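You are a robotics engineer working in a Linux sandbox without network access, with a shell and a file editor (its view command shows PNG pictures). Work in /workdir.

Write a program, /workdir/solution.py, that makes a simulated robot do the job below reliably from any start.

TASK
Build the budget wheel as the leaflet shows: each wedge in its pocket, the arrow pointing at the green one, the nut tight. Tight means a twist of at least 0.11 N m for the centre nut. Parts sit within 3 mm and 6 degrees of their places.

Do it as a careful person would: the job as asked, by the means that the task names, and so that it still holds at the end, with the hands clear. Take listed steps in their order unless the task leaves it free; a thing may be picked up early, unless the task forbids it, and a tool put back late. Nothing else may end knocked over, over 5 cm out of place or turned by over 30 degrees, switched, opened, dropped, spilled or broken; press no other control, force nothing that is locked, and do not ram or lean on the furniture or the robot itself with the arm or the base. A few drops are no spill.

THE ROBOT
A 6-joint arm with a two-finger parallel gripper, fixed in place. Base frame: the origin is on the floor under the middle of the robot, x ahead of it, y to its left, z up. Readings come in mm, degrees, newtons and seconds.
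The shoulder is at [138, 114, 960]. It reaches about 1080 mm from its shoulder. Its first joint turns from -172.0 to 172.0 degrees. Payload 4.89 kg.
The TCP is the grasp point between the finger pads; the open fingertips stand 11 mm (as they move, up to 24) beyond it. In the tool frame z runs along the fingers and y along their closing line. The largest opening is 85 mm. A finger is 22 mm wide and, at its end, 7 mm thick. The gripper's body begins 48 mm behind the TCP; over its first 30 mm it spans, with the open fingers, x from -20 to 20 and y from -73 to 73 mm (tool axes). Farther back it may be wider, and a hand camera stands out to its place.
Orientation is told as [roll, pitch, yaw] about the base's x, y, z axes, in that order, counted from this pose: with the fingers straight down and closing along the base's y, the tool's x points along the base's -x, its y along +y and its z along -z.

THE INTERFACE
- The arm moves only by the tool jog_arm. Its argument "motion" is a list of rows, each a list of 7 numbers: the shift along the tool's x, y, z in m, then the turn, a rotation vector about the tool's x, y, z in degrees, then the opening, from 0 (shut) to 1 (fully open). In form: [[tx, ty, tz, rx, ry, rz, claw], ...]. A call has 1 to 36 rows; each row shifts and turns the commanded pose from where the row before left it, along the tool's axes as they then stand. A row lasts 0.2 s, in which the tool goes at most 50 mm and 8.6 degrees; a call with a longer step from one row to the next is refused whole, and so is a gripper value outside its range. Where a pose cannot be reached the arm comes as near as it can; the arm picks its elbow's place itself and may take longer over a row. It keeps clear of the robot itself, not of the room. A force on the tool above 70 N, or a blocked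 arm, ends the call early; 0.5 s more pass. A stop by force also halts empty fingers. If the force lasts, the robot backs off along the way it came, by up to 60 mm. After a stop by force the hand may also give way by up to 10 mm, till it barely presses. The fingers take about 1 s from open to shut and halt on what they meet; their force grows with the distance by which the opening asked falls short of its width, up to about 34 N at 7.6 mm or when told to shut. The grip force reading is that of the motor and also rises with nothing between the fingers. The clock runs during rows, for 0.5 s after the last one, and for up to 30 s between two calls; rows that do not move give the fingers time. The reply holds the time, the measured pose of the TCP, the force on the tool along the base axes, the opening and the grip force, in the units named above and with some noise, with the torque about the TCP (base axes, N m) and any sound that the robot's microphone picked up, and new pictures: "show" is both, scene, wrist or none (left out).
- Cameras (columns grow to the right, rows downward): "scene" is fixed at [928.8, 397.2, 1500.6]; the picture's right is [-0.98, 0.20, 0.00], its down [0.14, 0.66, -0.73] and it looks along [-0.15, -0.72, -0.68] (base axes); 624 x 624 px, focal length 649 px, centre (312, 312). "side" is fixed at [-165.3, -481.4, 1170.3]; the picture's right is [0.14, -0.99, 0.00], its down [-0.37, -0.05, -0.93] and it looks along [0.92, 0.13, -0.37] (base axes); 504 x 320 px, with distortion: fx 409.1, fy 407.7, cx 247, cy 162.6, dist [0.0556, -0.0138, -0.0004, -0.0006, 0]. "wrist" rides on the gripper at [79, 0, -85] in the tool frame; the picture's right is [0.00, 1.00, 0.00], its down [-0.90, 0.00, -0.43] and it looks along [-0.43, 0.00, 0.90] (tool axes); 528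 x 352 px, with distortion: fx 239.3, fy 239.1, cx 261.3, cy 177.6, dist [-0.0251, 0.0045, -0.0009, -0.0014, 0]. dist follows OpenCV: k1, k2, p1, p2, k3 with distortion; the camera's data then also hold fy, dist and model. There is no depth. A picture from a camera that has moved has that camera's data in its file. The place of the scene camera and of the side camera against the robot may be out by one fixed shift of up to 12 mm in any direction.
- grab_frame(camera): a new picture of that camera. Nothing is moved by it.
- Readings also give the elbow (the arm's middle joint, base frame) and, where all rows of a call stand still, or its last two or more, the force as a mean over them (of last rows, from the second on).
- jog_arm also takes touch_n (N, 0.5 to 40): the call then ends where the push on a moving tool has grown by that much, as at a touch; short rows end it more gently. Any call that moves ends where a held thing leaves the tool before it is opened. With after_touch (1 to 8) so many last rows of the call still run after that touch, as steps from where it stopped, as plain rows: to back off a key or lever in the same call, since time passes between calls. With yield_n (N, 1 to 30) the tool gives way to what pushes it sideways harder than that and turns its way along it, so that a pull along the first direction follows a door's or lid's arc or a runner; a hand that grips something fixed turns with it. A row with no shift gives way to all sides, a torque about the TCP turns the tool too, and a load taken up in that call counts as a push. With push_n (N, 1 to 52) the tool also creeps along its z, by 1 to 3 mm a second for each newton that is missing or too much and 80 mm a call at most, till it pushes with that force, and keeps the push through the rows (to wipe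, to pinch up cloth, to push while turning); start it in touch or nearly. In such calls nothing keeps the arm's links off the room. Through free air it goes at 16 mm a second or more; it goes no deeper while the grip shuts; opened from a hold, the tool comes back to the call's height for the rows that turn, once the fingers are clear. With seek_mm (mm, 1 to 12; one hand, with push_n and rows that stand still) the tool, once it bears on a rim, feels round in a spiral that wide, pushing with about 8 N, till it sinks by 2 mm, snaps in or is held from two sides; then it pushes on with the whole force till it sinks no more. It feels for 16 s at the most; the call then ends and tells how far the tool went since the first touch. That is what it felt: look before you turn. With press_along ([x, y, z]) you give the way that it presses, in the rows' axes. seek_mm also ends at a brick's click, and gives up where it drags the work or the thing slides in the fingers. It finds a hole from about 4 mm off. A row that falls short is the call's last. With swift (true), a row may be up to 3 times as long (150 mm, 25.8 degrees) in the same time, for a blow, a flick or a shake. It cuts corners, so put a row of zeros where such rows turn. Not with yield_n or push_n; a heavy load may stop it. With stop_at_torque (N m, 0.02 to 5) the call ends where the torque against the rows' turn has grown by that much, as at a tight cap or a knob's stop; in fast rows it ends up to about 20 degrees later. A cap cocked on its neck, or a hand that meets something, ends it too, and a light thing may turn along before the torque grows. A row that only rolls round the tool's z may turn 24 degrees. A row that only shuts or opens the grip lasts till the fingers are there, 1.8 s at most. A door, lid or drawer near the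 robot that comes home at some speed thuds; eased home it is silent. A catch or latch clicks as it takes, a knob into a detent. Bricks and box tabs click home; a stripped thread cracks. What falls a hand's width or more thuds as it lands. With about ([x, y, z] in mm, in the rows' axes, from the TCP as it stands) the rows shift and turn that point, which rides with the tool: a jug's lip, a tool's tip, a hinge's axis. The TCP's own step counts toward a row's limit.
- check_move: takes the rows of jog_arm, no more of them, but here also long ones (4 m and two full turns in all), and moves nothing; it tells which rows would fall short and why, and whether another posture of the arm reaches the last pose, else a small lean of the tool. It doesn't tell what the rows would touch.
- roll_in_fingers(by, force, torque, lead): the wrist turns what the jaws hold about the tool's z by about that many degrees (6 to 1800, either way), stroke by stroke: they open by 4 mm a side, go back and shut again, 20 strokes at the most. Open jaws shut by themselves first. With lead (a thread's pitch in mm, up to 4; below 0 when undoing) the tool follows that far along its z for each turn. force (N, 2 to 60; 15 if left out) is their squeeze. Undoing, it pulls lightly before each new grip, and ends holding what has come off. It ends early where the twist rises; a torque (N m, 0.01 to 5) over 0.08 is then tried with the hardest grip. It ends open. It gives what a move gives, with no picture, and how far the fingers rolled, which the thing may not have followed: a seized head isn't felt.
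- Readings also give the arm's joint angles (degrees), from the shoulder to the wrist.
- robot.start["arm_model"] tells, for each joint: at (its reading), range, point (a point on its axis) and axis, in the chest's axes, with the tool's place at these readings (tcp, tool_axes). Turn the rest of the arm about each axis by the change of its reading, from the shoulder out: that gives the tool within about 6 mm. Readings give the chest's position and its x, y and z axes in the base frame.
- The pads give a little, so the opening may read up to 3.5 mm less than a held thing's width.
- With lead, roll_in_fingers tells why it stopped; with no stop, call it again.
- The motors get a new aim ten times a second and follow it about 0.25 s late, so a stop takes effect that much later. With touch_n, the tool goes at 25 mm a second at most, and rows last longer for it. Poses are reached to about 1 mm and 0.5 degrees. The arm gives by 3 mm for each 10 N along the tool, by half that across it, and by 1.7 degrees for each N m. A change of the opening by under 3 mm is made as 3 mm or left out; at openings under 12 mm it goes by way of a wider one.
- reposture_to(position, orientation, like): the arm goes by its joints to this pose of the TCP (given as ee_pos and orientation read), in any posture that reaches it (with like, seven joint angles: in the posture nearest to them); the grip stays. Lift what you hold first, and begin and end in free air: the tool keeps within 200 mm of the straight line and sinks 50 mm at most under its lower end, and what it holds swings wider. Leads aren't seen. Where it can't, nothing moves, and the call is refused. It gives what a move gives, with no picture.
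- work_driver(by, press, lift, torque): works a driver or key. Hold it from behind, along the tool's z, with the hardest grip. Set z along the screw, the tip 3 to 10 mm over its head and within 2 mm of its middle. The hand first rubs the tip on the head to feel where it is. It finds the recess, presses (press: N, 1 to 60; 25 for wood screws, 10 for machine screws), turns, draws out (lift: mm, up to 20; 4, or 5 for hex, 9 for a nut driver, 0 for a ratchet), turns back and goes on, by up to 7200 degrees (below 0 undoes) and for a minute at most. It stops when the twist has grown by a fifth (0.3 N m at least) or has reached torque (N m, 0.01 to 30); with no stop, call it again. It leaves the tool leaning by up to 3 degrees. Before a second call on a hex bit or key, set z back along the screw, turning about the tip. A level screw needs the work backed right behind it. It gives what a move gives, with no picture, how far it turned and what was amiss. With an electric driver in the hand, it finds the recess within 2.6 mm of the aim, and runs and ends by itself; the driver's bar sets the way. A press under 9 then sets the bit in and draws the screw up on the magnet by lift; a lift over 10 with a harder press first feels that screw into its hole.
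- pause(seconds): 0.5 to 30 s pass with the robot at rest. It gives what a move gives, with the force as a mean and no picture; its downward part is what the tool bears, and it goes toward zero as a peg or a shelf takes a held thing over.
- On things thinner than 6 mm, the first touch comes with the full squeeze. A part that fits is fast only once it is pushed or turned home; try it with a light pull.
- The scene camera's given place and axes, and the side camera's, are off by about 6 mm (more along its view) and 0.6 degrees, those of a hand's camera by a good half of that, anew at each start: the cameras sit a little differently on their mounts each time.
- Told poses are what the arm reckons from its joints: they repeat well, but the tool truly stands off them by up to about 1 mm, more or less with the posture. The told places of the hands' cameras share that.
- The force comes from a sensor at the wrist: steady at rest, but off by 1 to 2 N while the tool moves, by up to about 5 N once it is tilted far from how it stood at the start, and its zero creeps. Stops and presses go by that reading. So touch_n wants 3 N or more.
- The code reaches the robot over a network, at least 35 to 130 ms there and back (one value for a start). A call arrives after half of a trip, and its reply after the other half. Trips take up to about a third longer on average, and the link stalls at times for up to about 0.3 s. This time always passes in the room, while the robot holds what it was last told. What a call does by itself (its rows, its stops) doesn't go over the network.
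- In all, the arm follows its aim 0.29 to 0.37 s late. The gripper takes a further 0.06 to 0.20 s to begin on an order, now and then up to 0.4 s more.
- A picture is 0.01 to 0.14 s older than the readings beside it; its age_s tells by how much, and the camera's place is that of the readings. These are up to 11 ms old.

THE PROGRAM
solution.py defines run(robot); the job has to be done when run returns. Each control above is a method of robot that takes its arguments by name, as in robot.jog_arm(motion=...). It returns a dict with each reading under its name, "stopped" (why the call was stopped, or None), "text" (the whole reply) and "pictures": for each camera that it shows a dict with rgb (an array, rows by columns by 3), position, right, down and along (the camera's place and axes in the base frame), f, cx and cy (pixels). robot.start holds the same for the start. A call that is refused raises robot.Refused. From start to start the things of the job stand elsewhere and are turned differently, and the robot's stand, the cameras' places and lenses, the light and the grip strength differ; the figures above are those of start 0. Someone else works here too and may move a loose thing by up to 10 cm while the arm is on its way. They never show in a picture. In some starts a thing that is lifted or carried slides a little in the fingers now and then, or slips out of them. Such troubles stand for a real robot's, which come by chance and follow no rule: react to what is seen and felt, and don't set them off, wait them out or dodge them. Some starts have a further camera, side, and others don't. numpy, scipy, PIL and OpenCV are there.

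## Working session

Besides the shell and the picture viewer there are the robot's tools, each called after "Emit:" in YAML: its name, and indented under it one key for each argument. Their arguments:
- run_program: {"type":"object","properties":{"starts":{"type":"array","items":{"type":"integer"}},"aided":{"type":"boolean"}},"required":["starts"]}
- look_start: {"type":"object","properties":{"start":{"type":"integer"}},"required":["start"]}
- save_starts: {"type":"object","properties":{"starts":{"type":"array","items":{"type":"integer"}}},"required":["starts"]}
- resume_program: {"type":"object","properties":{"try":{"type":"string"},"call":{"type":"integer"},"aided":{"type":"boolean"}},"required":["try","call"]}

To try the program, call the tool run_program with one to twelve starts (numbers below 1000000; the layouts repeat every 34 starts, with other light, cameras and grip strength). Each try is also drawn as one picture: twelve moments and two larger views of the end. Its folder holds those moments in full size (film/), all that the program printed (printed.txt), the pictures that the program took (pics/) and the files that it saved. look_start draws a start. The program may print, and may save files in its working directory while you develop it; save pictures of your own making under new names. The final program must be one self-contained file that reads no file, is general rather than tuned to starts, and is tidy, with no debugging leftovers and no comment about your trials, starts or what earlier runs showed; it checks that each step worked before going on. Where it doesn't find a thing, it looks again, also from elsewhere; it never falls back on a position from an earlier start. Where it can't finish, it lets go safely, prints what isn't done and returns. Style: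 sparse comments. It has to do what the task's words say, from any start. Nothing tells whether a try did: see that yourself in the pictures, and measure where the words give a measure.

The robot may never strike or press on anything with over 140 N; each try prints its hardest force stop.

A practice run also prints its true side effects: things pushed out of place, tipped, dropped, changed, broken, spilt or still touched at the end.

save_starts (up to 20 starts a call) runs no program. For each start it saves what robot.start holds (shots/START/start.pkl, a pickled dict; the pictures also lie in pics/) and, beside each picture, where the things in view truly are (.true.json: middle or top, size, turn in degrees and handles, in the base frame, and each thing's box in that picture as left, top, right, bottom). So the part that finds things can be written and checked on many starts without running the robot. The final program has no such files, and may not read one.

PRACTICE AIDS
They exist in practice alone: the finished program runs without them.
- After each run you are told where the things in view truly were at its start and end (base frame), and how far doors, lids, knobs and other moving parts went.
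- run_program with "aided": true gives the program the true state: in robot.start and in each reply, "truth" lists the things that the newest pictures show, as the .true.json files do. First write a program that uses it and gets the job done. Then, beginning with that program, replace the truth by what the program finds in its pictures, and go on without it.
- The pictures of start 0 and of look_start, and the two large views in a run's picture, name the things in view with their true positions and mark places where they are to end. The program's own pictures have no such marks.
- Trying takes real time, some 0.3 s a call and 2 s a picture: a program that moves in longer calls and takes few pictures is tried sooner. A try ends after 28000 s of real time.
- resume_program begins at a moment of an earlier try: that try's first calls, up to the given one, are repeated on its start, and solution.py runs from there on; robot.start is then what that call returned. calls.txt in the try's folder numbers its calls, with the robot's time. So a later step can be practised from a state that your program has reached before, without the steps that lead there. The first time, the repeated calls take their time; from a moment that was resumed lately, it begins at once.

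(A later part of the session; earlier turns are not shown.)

View /workdir/v/m1.png

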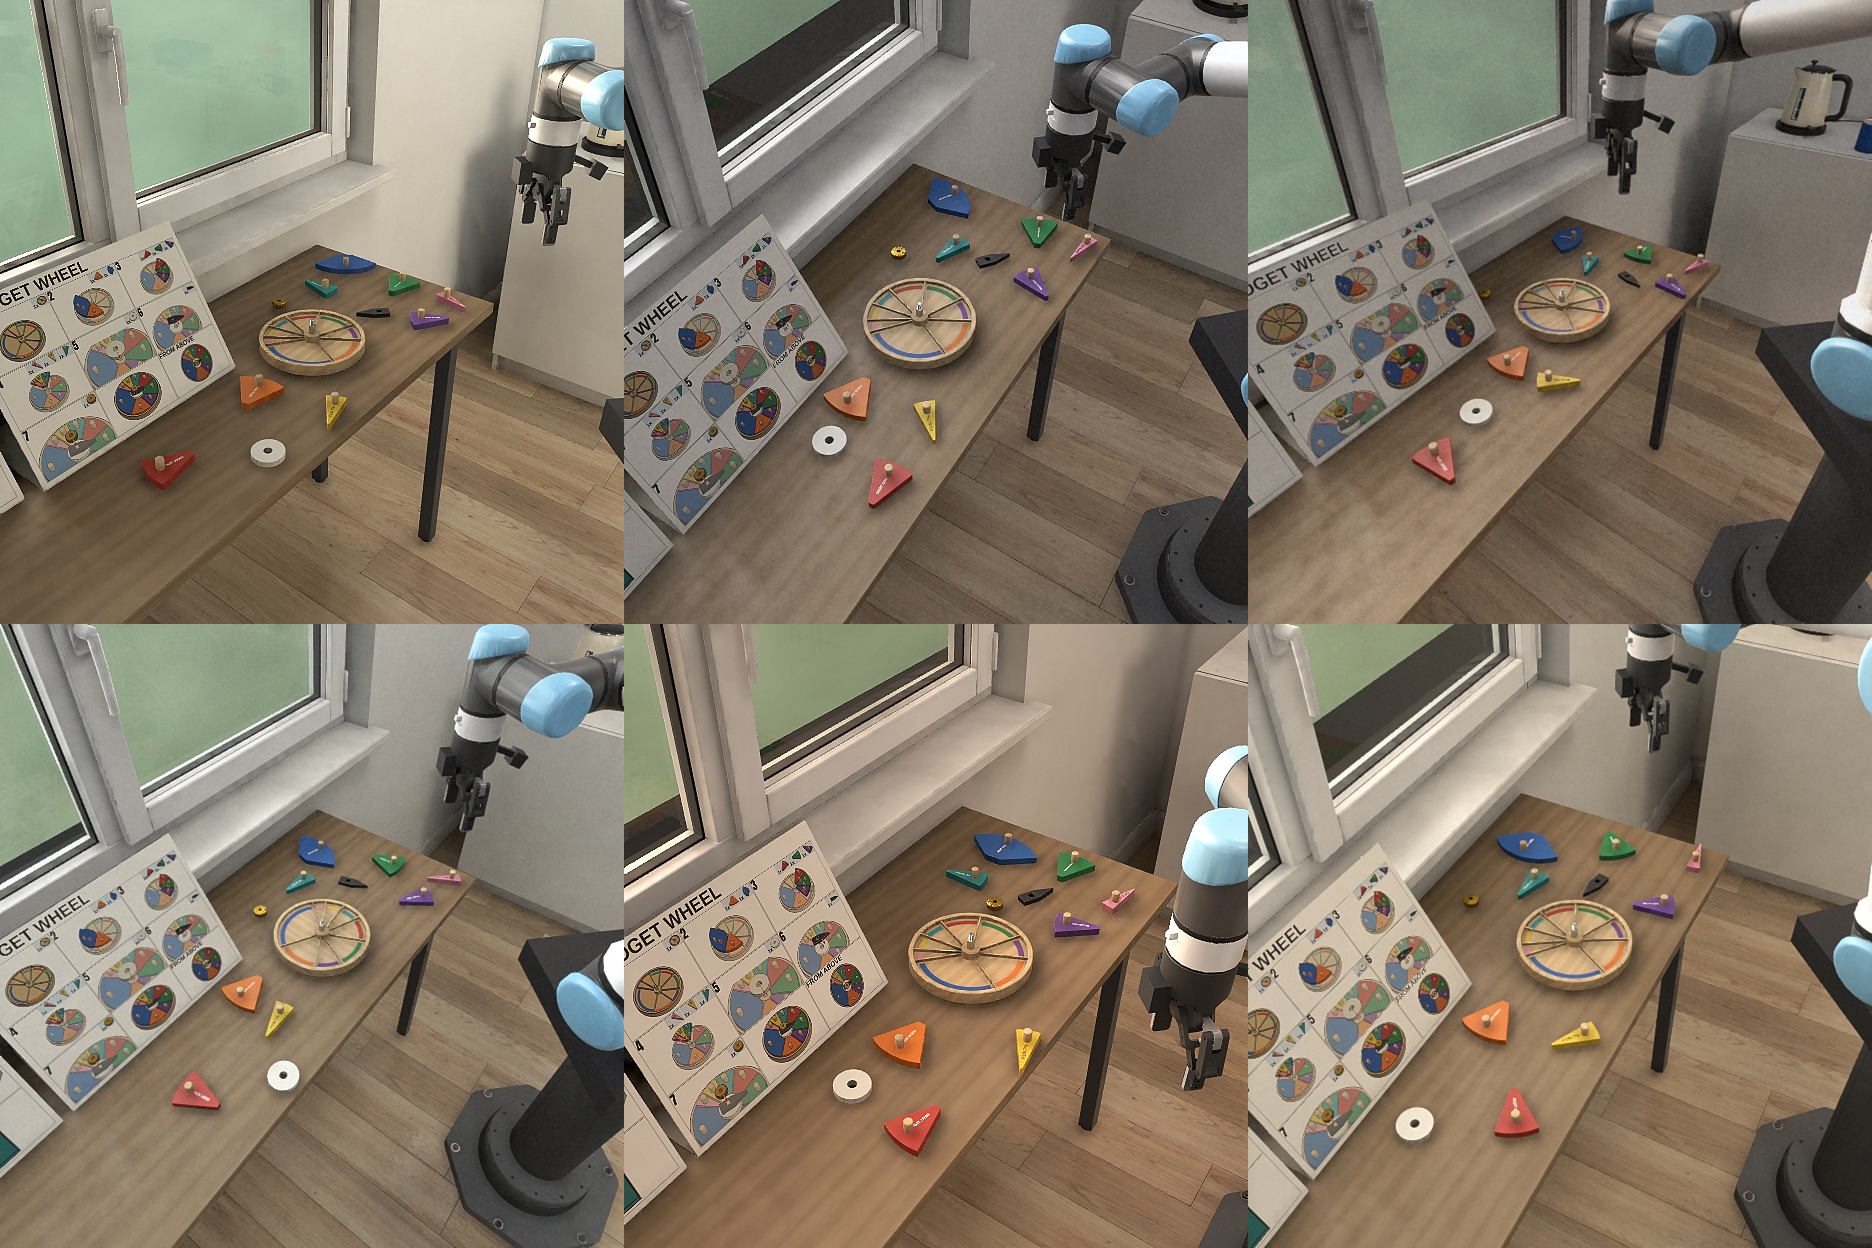

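```bash
cd /workdir; cat > explore1.py <<'EOF'
import numpy as np, pickle
from scipy.spatial.transform import Rotation as Rot
R0=np.diag([-1.,1,-1])
def RR(o): return Rot.from_euler('xyz',o,degrees=True).as_matrix()@R0
class A:
    def __init__(s,robot):
        s.r=robot; s.last=robot.start; s.claw=1.; s.log=[]
    def pose(s): return np.array(s.last['ee_pos'],float),np.array(s.last['orientation'],float)
    def go(s,p,o,show=None,tag=None,**kw):
        p0,o0=s.pose(); p=np.array(p,float); o=np.array(o,float)
        j=s.last['joint angles']; y=j[0]-j[6]; o0[2]+=360*round((y-o0[2])/360)
        n=int(max(np.linalg.norm(p-p0)/40,np.linalg.norm(o-o0)/8))+1
        rows=[];pa,Ra=p0,RR(o0)
        for i in range(1,n+1):
            pb=p0+(p-p0)*i/n;Rb=RR(o0+(o-o0)*i/n)
            rows.append([*(Ra.T@(pb-pa)/1000),*Rot.from_matrix(Ra.T@Rb).as_rotvec(degrees=True),s.claw]);pa,Ra=pb,Rb
        rows+=[[0]*6+[s.claw]]*2
        rows=[[float(x) for x in r] for r in rows]
        while rows:
            c,rows=rows[:36],rows[36:]
            s.last=s.r.jog_arm(motion=c,**({'show':show} if show and not rows else {}),**kw)
        print(tag,p,o,'->',s.last['ee_pos'],s.last['orientation'],s.last['stopped'],s.last['time'],s.last['joint angles'])
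        if show: s.log.append((tag,s.last))
def run(robot):
    a=A(robot)
    print(robot.start['truth'])
    tr=robot.start['truth']
    if isinstance(tr,dict): tr=sum([v['things'] if isinstance(v,dict) else v for v in tr.values()],[])
    T={t['name']:t for t in tr}
    b=np.array(T['round budget board']['centre'])
    a.go([b[0]-100,b[1]+100,1050],[0,0,-45],'both','over')
    a.go([b[0]+100,b[1]+220,1020],[0,-25,-45],'both','leaf')
    a.go([b[0],b[1],950],[0,0,-45],'wrist','b950')
    for y in (-45,-135,45): a.go([b[0],b[1],860],[0,0,y],'both','b860')
    a.go([b[0],b[1],825],[0,0,-45],'wrist','b825')
    d=np.array([np.cos(np.radians(-45)),np.sin(np.radians(-45))])
    a.go([*(b[:2]+d*35),825],[0,25,-45],'wrist','btop')
    a.go([*(b[:2]+d*35),890],[0,25,-45],'wrist','btop2')
    a.go([*(b[:2]-d*30),825],[0,-25,-45],'wrist','bside')
    a.go([b[0],b[1],900],[0,0,-45])
    for n in ['yellow wedge','red wedge','hub disc','orange wedge','purple wedge','pink wedge','green wedge','blue wedge','teal wedge','centre nut','pointer arrow']:
        c=np.array(T[n]['centre'])
        a.go([c[0],c[1],870],[0,0,-45],'wrist',n)
        a.go([c[0],c[1],800 if 'wedge' in n else 780],[0,0,-45],'both',n)
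        a.go([c[0],c[1],800 if 'wedge' in n else 780],[0,0,-75],'wrist',n)
        a.go([c[0],c[1],800 if 'wedge' in n else 780],[0,0,-15],'wrist',n)
        a.go([c[0],c[1],870],[0,0,-45])
    print(a.last['text'])
    for c in (.6,.35,.17,0):
        a.claw=c
        a.last=robot.jog_arm(motion=[[0]*6+[c]]*3,show='both');a.log.append(('claw',a.last));print(a.last['text'])
    pickle.dump(a.log,open('log.pkl','wb'))
EOF
cp explore1.py solution.py
```

```text
(no output)
```

Emit:
run_program:
  starts: [0]
  aided: true

```text
start 0: the program ran to its end; ended at 145 s after 70 calls; force stops 0; side effects: none; picture: runs/003_start0/film.png
truly, at the start (base frame, mm): round budget board middle [654.0, -285.0, 772.0], turned -123.0 degrees; blue wedge middle [575.0, -704.0, 757.0], turned -137.0 degrees; orange wedge middle [882.0, -187.0, 757.0], turned 40.0 degrees; purple wedge middle [496.0, -392.0, 757.0], turned 25.0 degrees; green wedge middle [457.0, -582.0, 757.0], turned -23.0 degrees; red wedge middle [878.0, -21.0, 757.0], turned 160.0 degrees; teal wedge middle [602.0, -570.0, 757.0], turned 54.0 degrees; yellow wedge middle [796.0, -100.0, 757.0], turned -37.0 degrees; pink wedge middle [377.0, -480.0, 757.0], turned 167.0 degrees; hub disc middle [988.0, -58.0, 745.0], turned 53.0 degrees; pointer arrow middle [597.0, -477.0, 745.0], turned -138.0 degrees; centre nut middle [678.0, -599.0, 748.0], turned -38.0 degrees
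truly, at the end (base frame, mm): round budget board middle [654.0, -285.0, 772.0], turned -123.0 degrees; blue wedge middle [575.0, -704.0, 757.0], turned -137.0 degrees; orange wedge middle [882.0, -187.0, 757.0], turned 40.0 degrees; purple wedge middle [496.0, -392.0, 757.0], turned 25.0 degrees; green wedge middle [457.0, -582.0, 757.0], turned -23.0 degrees; red wedge middle [878.0, -21.0, 757.0], turned 160.0 degrees; teal wedge middle [602.0, -570.0, 757.0], turned 54.0 degrees; yellow wedge middle [796.0, -100.0, 757.0], turned -37.0 degrees; pink wedge middle [377.0, -480.0, 757.0], turned 167.0 degrees; hub disc middle [988.0, -58.0, 745.0], turned 53.0 degrees; pointer arrow middle [665.0, -500.0, 745.0], turned -137.0 degrees; centre nut middle [678.0, -599.0, 748.0], turned -38.0 degrees

pointer arrow [ 597. -477.  780.] [  0.   0. -15.] -> [596.9, -476.9, 779.8] [-0.1, 0.0, -15.0] None 136.2 [-52.3, 44.4, 0.0, 83.8, 128.2, 90.1, -37.3]
None [ 597. -477.  870.] [  0.   0. -45.] -> [596.8, -476.9, 869.6] [-0.1, -0.2, -44.6] None 138.2 [-52.3, 37.6, 0.0, 80.7, 118.5, 90.1, -7.7]
time: 138.2
ee_pos: [596.8, -476.9, 869.6]
orientation: [-0.1, -0.2, -44.6]
ft_force: [0.0, 0.6, 0.4]
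mean force: [-0.01, 0.67, 0.64]
torque: [-0.09, 0.0, 0.01]
grip_width: 85.0
grip_force: 0.1
joint angles: [-52.3, 37.6, 0.0, 80.7, 118.5, 90.1, -7.7]
elbow: [224.0, -201.0, 1297.0]
joints allow a turn about the tool's z of: [180.0, -160.0]
chest position: [0.0, -0.0, 960.0]
chest axes: [[1.0, 0.0, 0.0], [0.0, 1.0, 0.0], [0.0, 0.0, 1.0]]
time: 140.1
ee_pos: [596.8, -477.0, 869.5]
orientation: [-0.1, -0.2, -44.6]
ft_force: [0.1, 0.6, 0.1]
mean force: [0.13, 0.57, 0.29]
torque: [-0.09, 0.01, 0.0]
grip_width: 51.1
grip_force: 0.1
joint angles: [-52.3, 37.6, 0.0, 80.7, 118.5, 90.1, -7.7]
elbow: [224.0, -201.0, 1297.0]
joints allow a turn about the tool's z of: [180.0, -160.0]
chest position: [0.0, -0.0, 960.0]
chest axes: [[1.0, 0.0, 0.0], [0.0, 1.0, 0.0], [0.0, 0.0, 1.0]]
time: 141.8
ee_pos: [596.8, -476.9, 869.5]
orientation: [-0.1, -0.2, -45.1]
ft_force: [-0.2, 0.4, 0.5]
mean force: [0.07, 0.5, 0.31]
torque: [-0.05, -0.04, 0.0]
grip_width: 30.4
grip_force: 0.0
joint angles: [-52.3, 37.6, 0.0, 80.7, 118.5, 90.1, -7.2]
elbow: [224.0, -201.0, 1297.0]
joints allow a turn about the tool's z of: [180.0, -160.0]
chest position: [0.0, -0.0, 960.0]
chest axes: [[1.0, 0.0, 0.0], [0.0, 1.0, 0.0], [0.0, 0.0, 1.0]]
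time: 143.5
ee_pos: [596.8, -477.0, 869.5]
orientation: [-0.1, -0.2, -45.1]
ft_force: [0.3, 0.5, 0.3]
mean force: [0.06, 0.48, 0.31]
torque: [-0.07, 0.04, 0.01]
grip_width: 14.3
grip_force: 0.0
joint angles: [-52.3, 37.6, 0.0, 80.7, 118.5, 90.1, -7.2]
elbow: [224.0, -201.0, 1297.0]
joints allow a turn about the tool's z of: [180.0, -160.0]
chest position: [0.0, -0.0, 960.0]
chest axes: [[1.0, 0.0, 0.0], [0.0, 1.0, 0.0], [0.0, 0.0, 1.0]]
time: 145.2
ee_pos: [596.8, -476.9, 869.5]
orientation: [-0.1, -0.2, -45.1]
ft_force: [-0.2, 0.6, 0.5]
mean force: [0.04, 0.46, 0.33]
torque: [-0.1, -0.04, 0.0]
grip_width: 0.0
grip_force: 25.1
joint angles: [-52.3, 37.6, 0.0, 80.7, 118.5, 90.1, -7.2]
elbow: [224.0, -201.0, 1297.0]
joints allow a turn about the tool's z of: [180.0, -160.0]
chest position: [0.0, -0.0, 960.0]
chest axes: [[1.0, 0.0, 0.0], [0.0, 1.0, 0.0], [0.0, 0.0, 1.0]]
```

```bash
cd /workdir; ls runs/003_start0 runs/003_start0/pics | head -30; head -c 4500 runs/003_start0/printed.txt | tail -c 2600; cat > mont.py <<'EOF'
import cv2,numpy as np
def mont(ims,cols,name,s=1,labels=None):
    h=max(i.shape[0] for i in ims);w=max(i.shape[1] for i in ims)
    rows=(len(ims)+cols-1)//cols
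    H,W=int(h*s),int(w*s)
    M=np.zeros((rows*H,cols*W,3),np.uint8)
    for k,i in enumerate(ims):
        i=cv2.resize(i,(int(i.shape[1]*s),int(i.shape[0]*s)),interpolation=cv2.INTER_CUBIC if s>=1 else cv2.INTER_AREA)
        if labels: cv2.putText(i,str(labels[k]),(3,14),0,.5,(255,255,0),1)
        M[k//cols*H:k//cols*H+i.shape[0],k%cols*W:k%cols*W+i.shape[1]]=i
    cv2.imwrite('/workdir/v/'+name+'.png',M[...,::-1])
EOF
python3 -c "
from mont import *
import pickle
L=pickle.load(open('runs/003_start0/log.pkl','rb'))
print([(i,t) for i,(t,_) in enumerate(L)])
W=[l['pictures']['wrist']['rgb'] for t,l in L]
mont([W[i] for i in (0,1,3,6,7,9)],2,'a',1.8)
"
```

```text
runs/003_start0:
calls.txt
film
film.png
log.pkl
pics
printed.txt
solution.py

runs/003_start0/pics:
000_scene.json
000_scene.png
000_side.json
000_side.png
000_wrist.json
000_wrist.png
001_scene.json
001_scene.png
001_wrist.json
001_wrist.png
002_scene.json
002_scene.png
002_wrist.json
002_wrist.png
003_wrist.json
003_wrist.png
004_scene.json
004_scene.png
004_wrist.json
004_wrist.png
 -64.6, 1020.1] [0.3, -24.9, -45.3] None 4.6 [-11.8, 21.1, 0.0, 91.8, 134.3, 103.2, 31.0]
b950 [ 654. -285.  950.] [  0.   0. -45.] -> [655.5, -286.2, 951.2] [0.0, 0.0, -44.7] None 7.1 [-37.4, 25.7, 0.0, 86.8, 112.5, 90.0, 7.3]
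b860 [ 654. -285.  860.] [  0.   0. -45.] -> [653.6, -284.4, 859.5] [0.0, 0.1, -45.2] None 8.9 [-37.3, 31.4, 0.0, 93.0, 124.3, 90.0, 7.9]
b860 [ 654. -285.  860.] [   0.    0. -135.] -> [653.3, -285.5, 859.6] [0.1, -0.2, -134.8] None 12.4 [-37.3, 31.4, 0.0, 93.0, 124.4, 90.2, 97.4]
b860 [ 654. -285.  860.] [ 0.  0. 45.] -> [653.4, -285.1, 859.8] [0.2, -0.3, 45.1] None 18.1 [-37.5, 31.4, 0.0, 93.0, 124.2, 89.7, -82.6]
b825 [ 654. -285.  825.] [  0.   0. -45.] -> [653.9, -285.0, 825.0] [0.0, 0.0, -45.2] None 21.6 [-37.4, 34.2, 0.0, 94.4, 128.6, 90.0, 7.8]
btop [ 678.74873734 -309.74873734  825.        ] [  0.  25. -45.] -> [678.6, -310.1, 824.9] [-0.1, 24.8, -45.1] None 23.5 [-38.7, 49.7, 0.0, 62.6, 87.6, 87.4, 5.8]
btop2 [ 678.74873734 -309.74873734  890.        ] [  0.  25. -45.] -> [678.8, -310.2, 890.1] [-0.1, 24.8, -45.1] None 25.0 [-38.7, 46.4, 0.0, 58.5, 80.3, 87.4, 5.8]
bside [ 632.78679656 -263.78679656  825.        ] [  0. -25. -45.] -> [632.0, -263.6, 825.5] [0.0, -24.6, -45.0] None 27.5 [-35.5, 29.5, 0.0, 116.5, 170.3, 93.9, 8.7]
None [ 654. -285.  900.] [  0.   0. -45.] -> [654.2, -284.8, 899.6] [0.0, -0.3, -45.0] None 29.4 [-37.3, 28.5, 0.0, 90.9, 119.6, 90.1, 7.7]
yellow wedge [ 796. -100.  870.] [  0.   0. -45.] -> [795.1, -98.7, 870.3] [0.1, 0.1, -45.0] None 31.7 [-18.1, 40.6, 0.0, 75.2, 115.7, 89.9, 26.9]
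yellow wedge [ 796. -100.  800.] [  0.   0. -45.] -> [796.0, -100.5, 800.0] [0.1, 0.1, -45.0] None 33.3 [-18.2, 45.5, 0.0, 77.8, 123.3, 89.9, 26.8]
yellow wedge [ 796. -100.  800.] [  0.   0. -75.] -> [796.1, -100.5, 800.2] [-0.1, -0.1, -74.9] None 35.2 [-18.1, 45.6, 0.0, 77.7, 123.3, 90.2, 56.8]
yellow wedge [ 796. -100.  800.] [  0.   0. -15.] -> [795.6, -99.1, 800.2] [-0.1, -0.1, -15.0] None 37.9 [-18.0, 45.4, 0.0, 78.0, 123.6, 90.1, -3.0]
None [ 796. -100.  870.] [  0.   0. -45.] -> [796.1, -100.2, 869.9] [-0.2, 0.0, -44.6] None 39.8 [-18.1, 40.8, 0.0, 74.8, 115.5, 90.2, 26.5]
red wedge [878. -21. 870.] [  0.   0. -45.] -> [878.3, -21.4, 870.4] [0.1, 0.4, -45.1] None 41.5 [-11.0, 51.5, 0.0, 55.0, 106.3, 89.8, 34.1]
red wedge [878. -21. 800.] [  0.   0. -45.] -> [878.8, -21.4, 799.8] [-0.1, -0.3, -45.1] None 43.0 [-10.8, 55.3, 0.0, 58.8, 114.4, 90.3, 34.3]
red wedge [878. -21. 800.] [  0.   0. -75.] -> [878.0, -21.4, 800.2] [0.3, 0.0, -75.0] None 44.9 [-10.9, 55.1, 0.0, 59.2, 114.6, 89.9, 64.1]
red wedge [878. [(0, 'over'), (1, 'leaf'), (2, 'b950'), (3, 'b860'), (4, 'b860'), (5, 'b860'), (6, 'b825'), (7, 'btop'), (8, 'btop2'), (9, 'bside'), (10, 'yellow wedge'), (11, 'yellow wedge'), (12, 'yellow wedge'), (13, 'yellow wedge'), (14, 'red wedge'), (15, 'red wedge'), (16, 'red wedge'), (17, 'red wedge'), (18, 'hub disc'), (19, 'hub disc'), (20, 'hub disc'), (21, 'hub disc'), (22, 'orange wedge'), (23, 'orange wedge'), (24, 'orange wedge'), (25, 'orange wedge'), (26, 'purple wedge'), (27, 'purple wedge'), (28, 'purple wedge'), (29, 'purple wedge'), (30, 'pink wedge'), (31, 'pink wedge'), (32, 'pink wedge'), (33, 'pink wedge'), (34, 'green wedge'), (35, 'green wedge'), (36, 'green wedge'), (37, 'green wedge'), (38, 'blue wedge'), (39, 'blue wedge'), (40, 'blue wedge'), (41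, 'blue wedge'), (42, 'teal wedge'), (43, 'teal wedge'), (44, 'teal wedge'), (45, 'teal wedge'), (46, 'centre nut'), (47, 'centre nut'), (48, 'centre nut'), (49, 'centre nut'), (50, 'pointer arrow'), (51, 'pointer arrow'), (52, 'pointer arrow'), (53, 'pointer arrow'), (54, 'claw'), (55, 'claw'), (56, 'claw'), (57, 'claw')]
```

View /workdir/v/a.png

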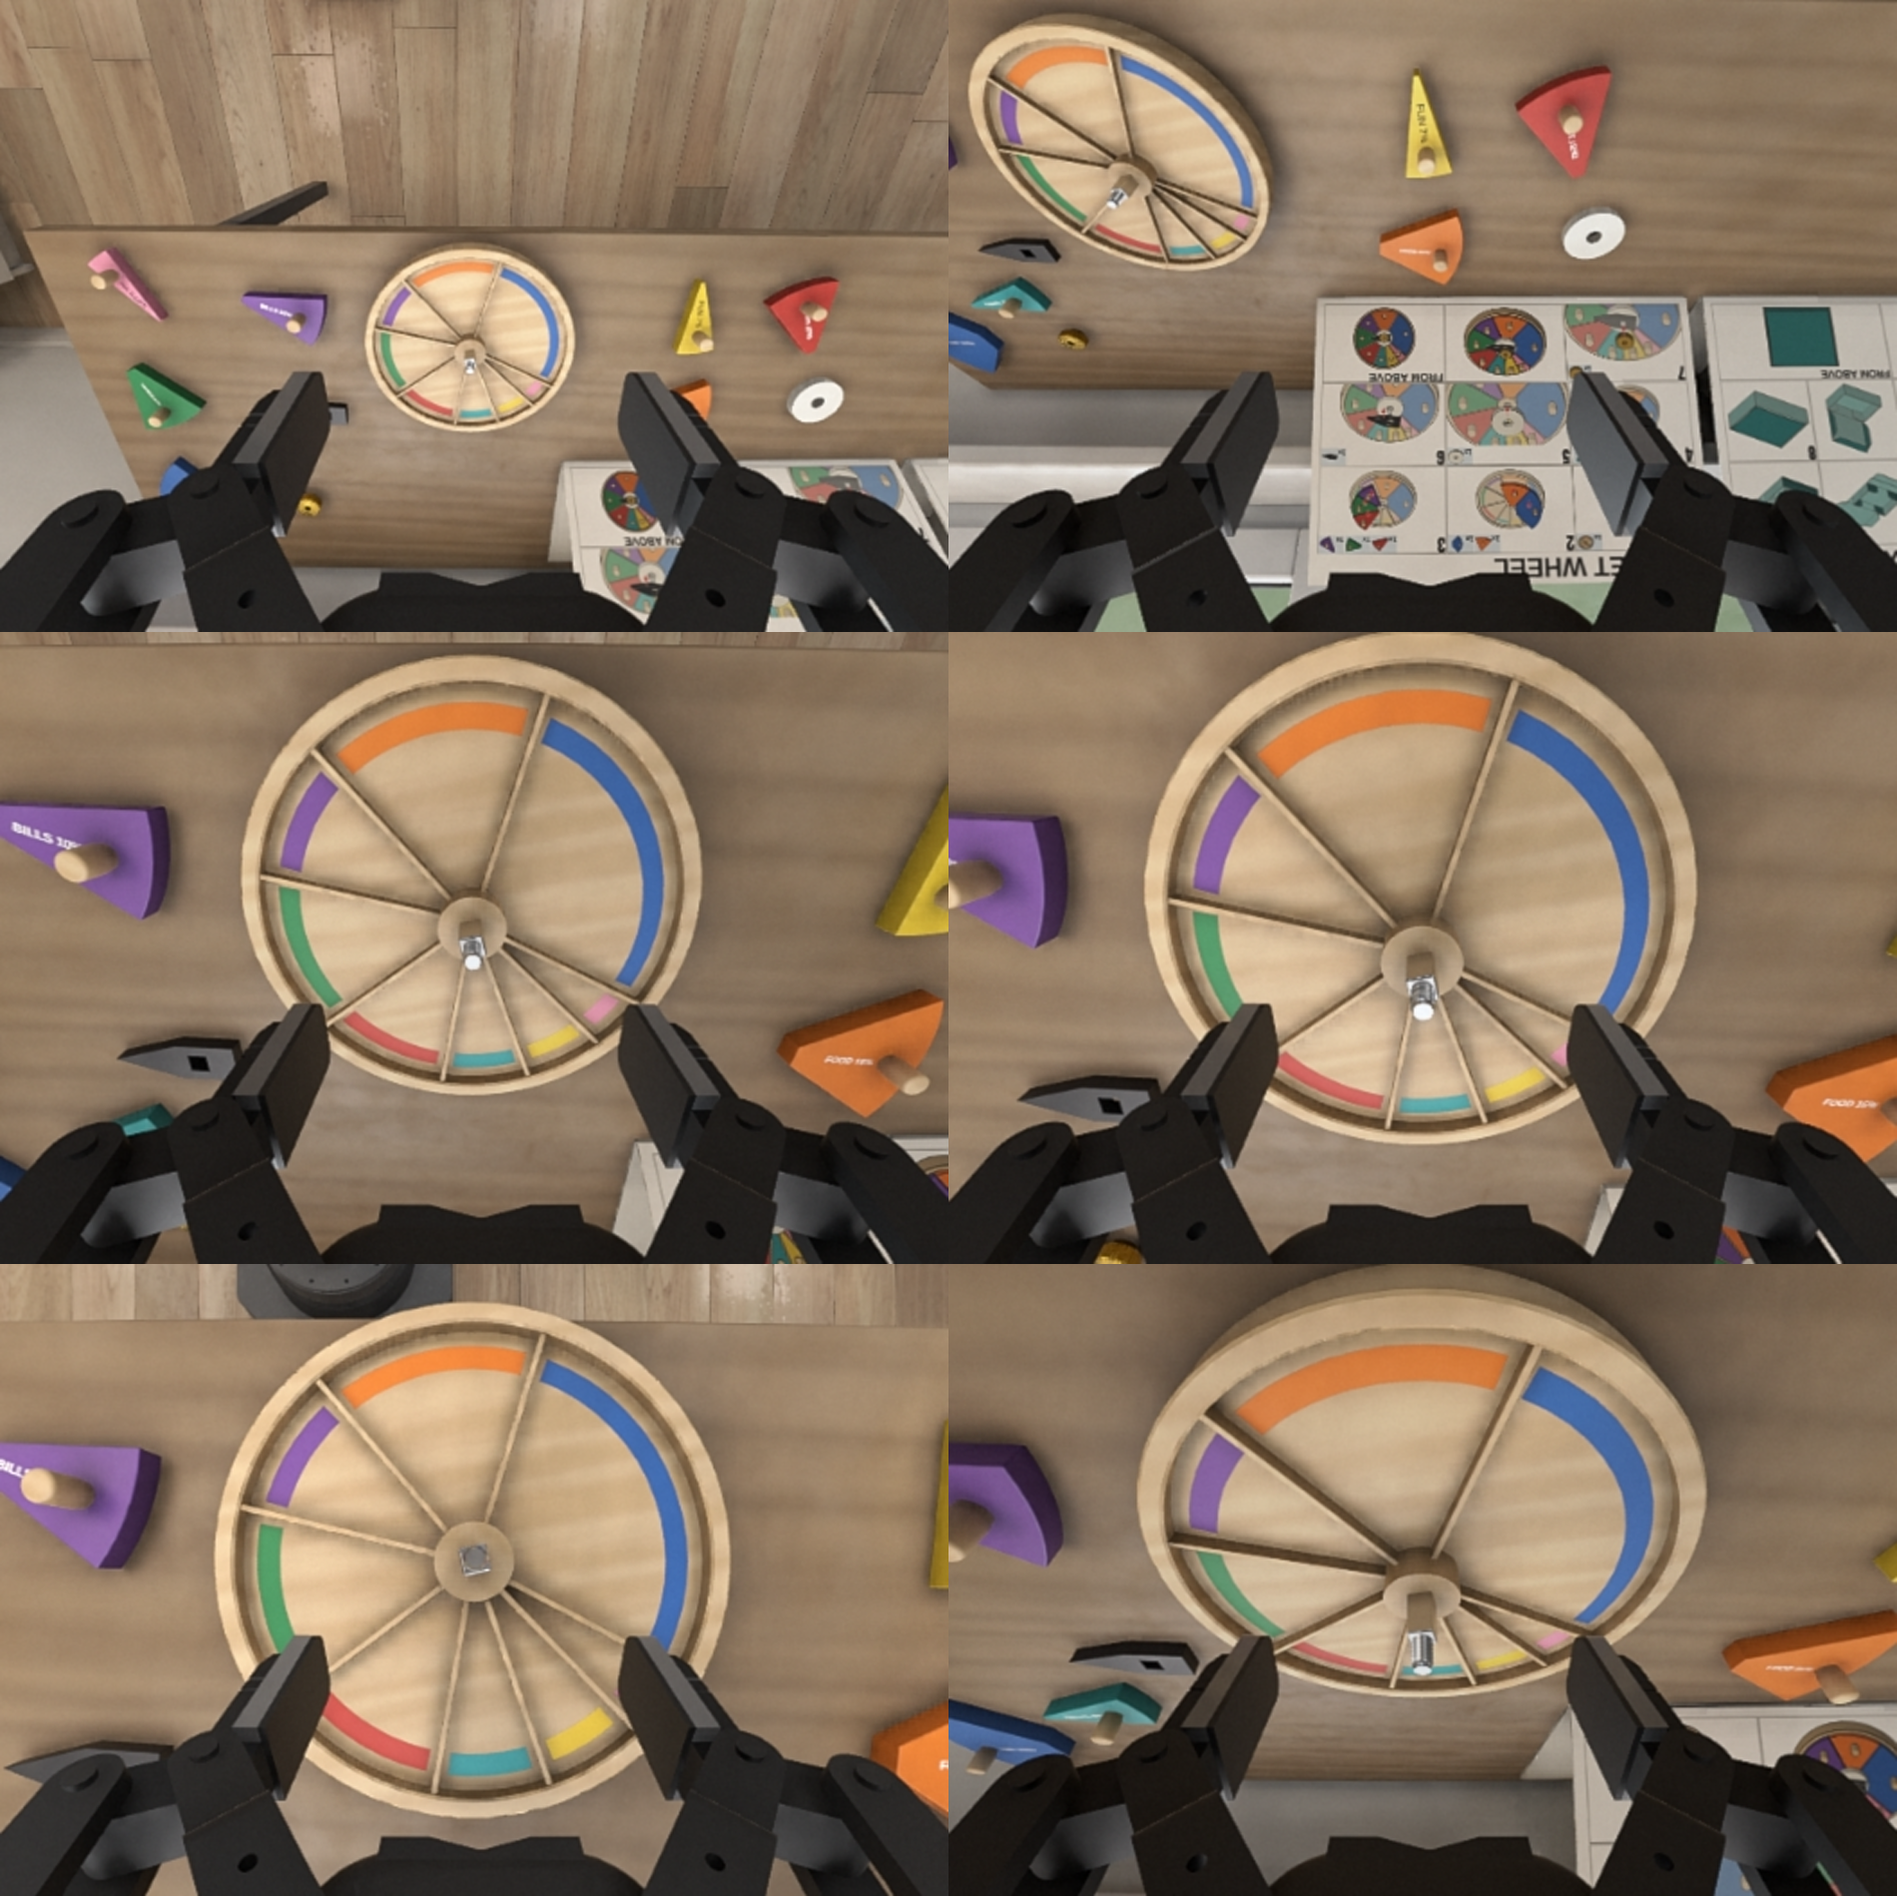

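```bash
cd /workdir; python3 -c "
from mont import *
import pickle
L=pickle.load(open('runs/003_start0/log.pkl','rb'))
W=[l['pictures']['wrist']['rgb'] for t,l in L]
mont([W[i][70:270,150:380] for i in (11,15,19,23,27,31,35,39,43,47,56,57)],4,'a',2)
mont([W[9][140:250,220:310],W[6][140:250,220:310],W[7][110:220,220:310]],3,'b',6)
print(L[3][1]['truth'])
"
```

```text
[{'name': 'round budget board', 'centre': [654.0, -285.0, 772.0], 'size': [210.0, 210.0, 64.0], 'yaw': -123.0, 'tilt': 0, 'foot_top_z': [740.0, 804.0]}, {'name': 'blue wedge', 'centre': [575.0, -704.0, 757.0], 'size': [80.0, 146.0, 34.0], 'yaw': -137.0, 'tilt': 0, 'foot_top_z': [740.0, 774.0]}, {'name': 'orange wedge', 'centre': [882.0, -187.0, 757.0], 'size': [80.0, 90.0, 34.0], 'yaw': 40.0, 'tilt': 0, 'foot_top_z': [740.0, 774.0]}, {'name': 'purple wedge', 'centre': [496.0, -392.0, 757.0], 'size': [80.0, 56.0, 34.0], 'yaw': 25.0, 'tilt': 0, 'foot_top_z': [740.0, 774.0]}, {'name': 'green wedge', 'centre': [457.0, -582.0, 757.0], 'size': [80.0, 79.0, 34.0], 'yaw': -23.0, 'tilt': 0, 'foot_top_z': [740.0, 774.0]}, {'name': 'red wedge', 'centre': [878.0, -21.0, 757.0], 'size': [80.0, 68.0, 34.0], 'yaw': 160.0, 'tilt': 0, 'foot_top_z': [740.0, 774.0]}, {'name': 'teal wedge', 'centre': [602.0, -570.0, 757.0], 'size': [80.0, 45.0, 34.0], 'yaw': 54.0, 'tilt': 0, 'foot_top_z': [740.0, 774.0]}, {'name': 'yellow wedge', 'centre': [796.0, -100.0, 757.0], 'size': [80.0, 39.0, 34.0], 'yaw': -37.0, 'tilt': 0, 'foot_top_z': [740.0, 774.0]}, {'name': 'pink wedge', 'centre': [377.0, -480.0, 757.0], 'size': [80.0, 27.0, 34.0], 'yaw': 167.0, 'tilt': 0, 'foot_top_z': [740.0, 774.0]}, {'name': 'hub disc', 'centre': [988.0, -58.0, 745.0], 'size': [56.0, 56.0, 10.0], 'yaw': 53.0, 'tilt': 0, 'foot_top_z': [740.0, 750.0]}, {'name':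 'pointer arrow', 'centre': [597.0, -477.0, 745.0], 'size': [72.0, 24.0, 10.0], 'yaw': -138.0, 'tilt': 0, 'foot_top_z': [740.0, 750.0]}, {'name': 'centre nut', 'centre': [678.0, -599.0, 748.0], 'size': [30.0, 30.0, 16.0], 'yaw': -38.0, 'tilt': 0, 'foot_top_z': [740.0, 756.0]}, {'name': 'wheel leaflet', 'centre': [1070.0, -243.0, 873.0], 'size': [420.0, 193.0, 265.0], 'yaw': -135.0, 'tilt': 0, 'foot_top_z': [740.0, 1005.0]}]
```

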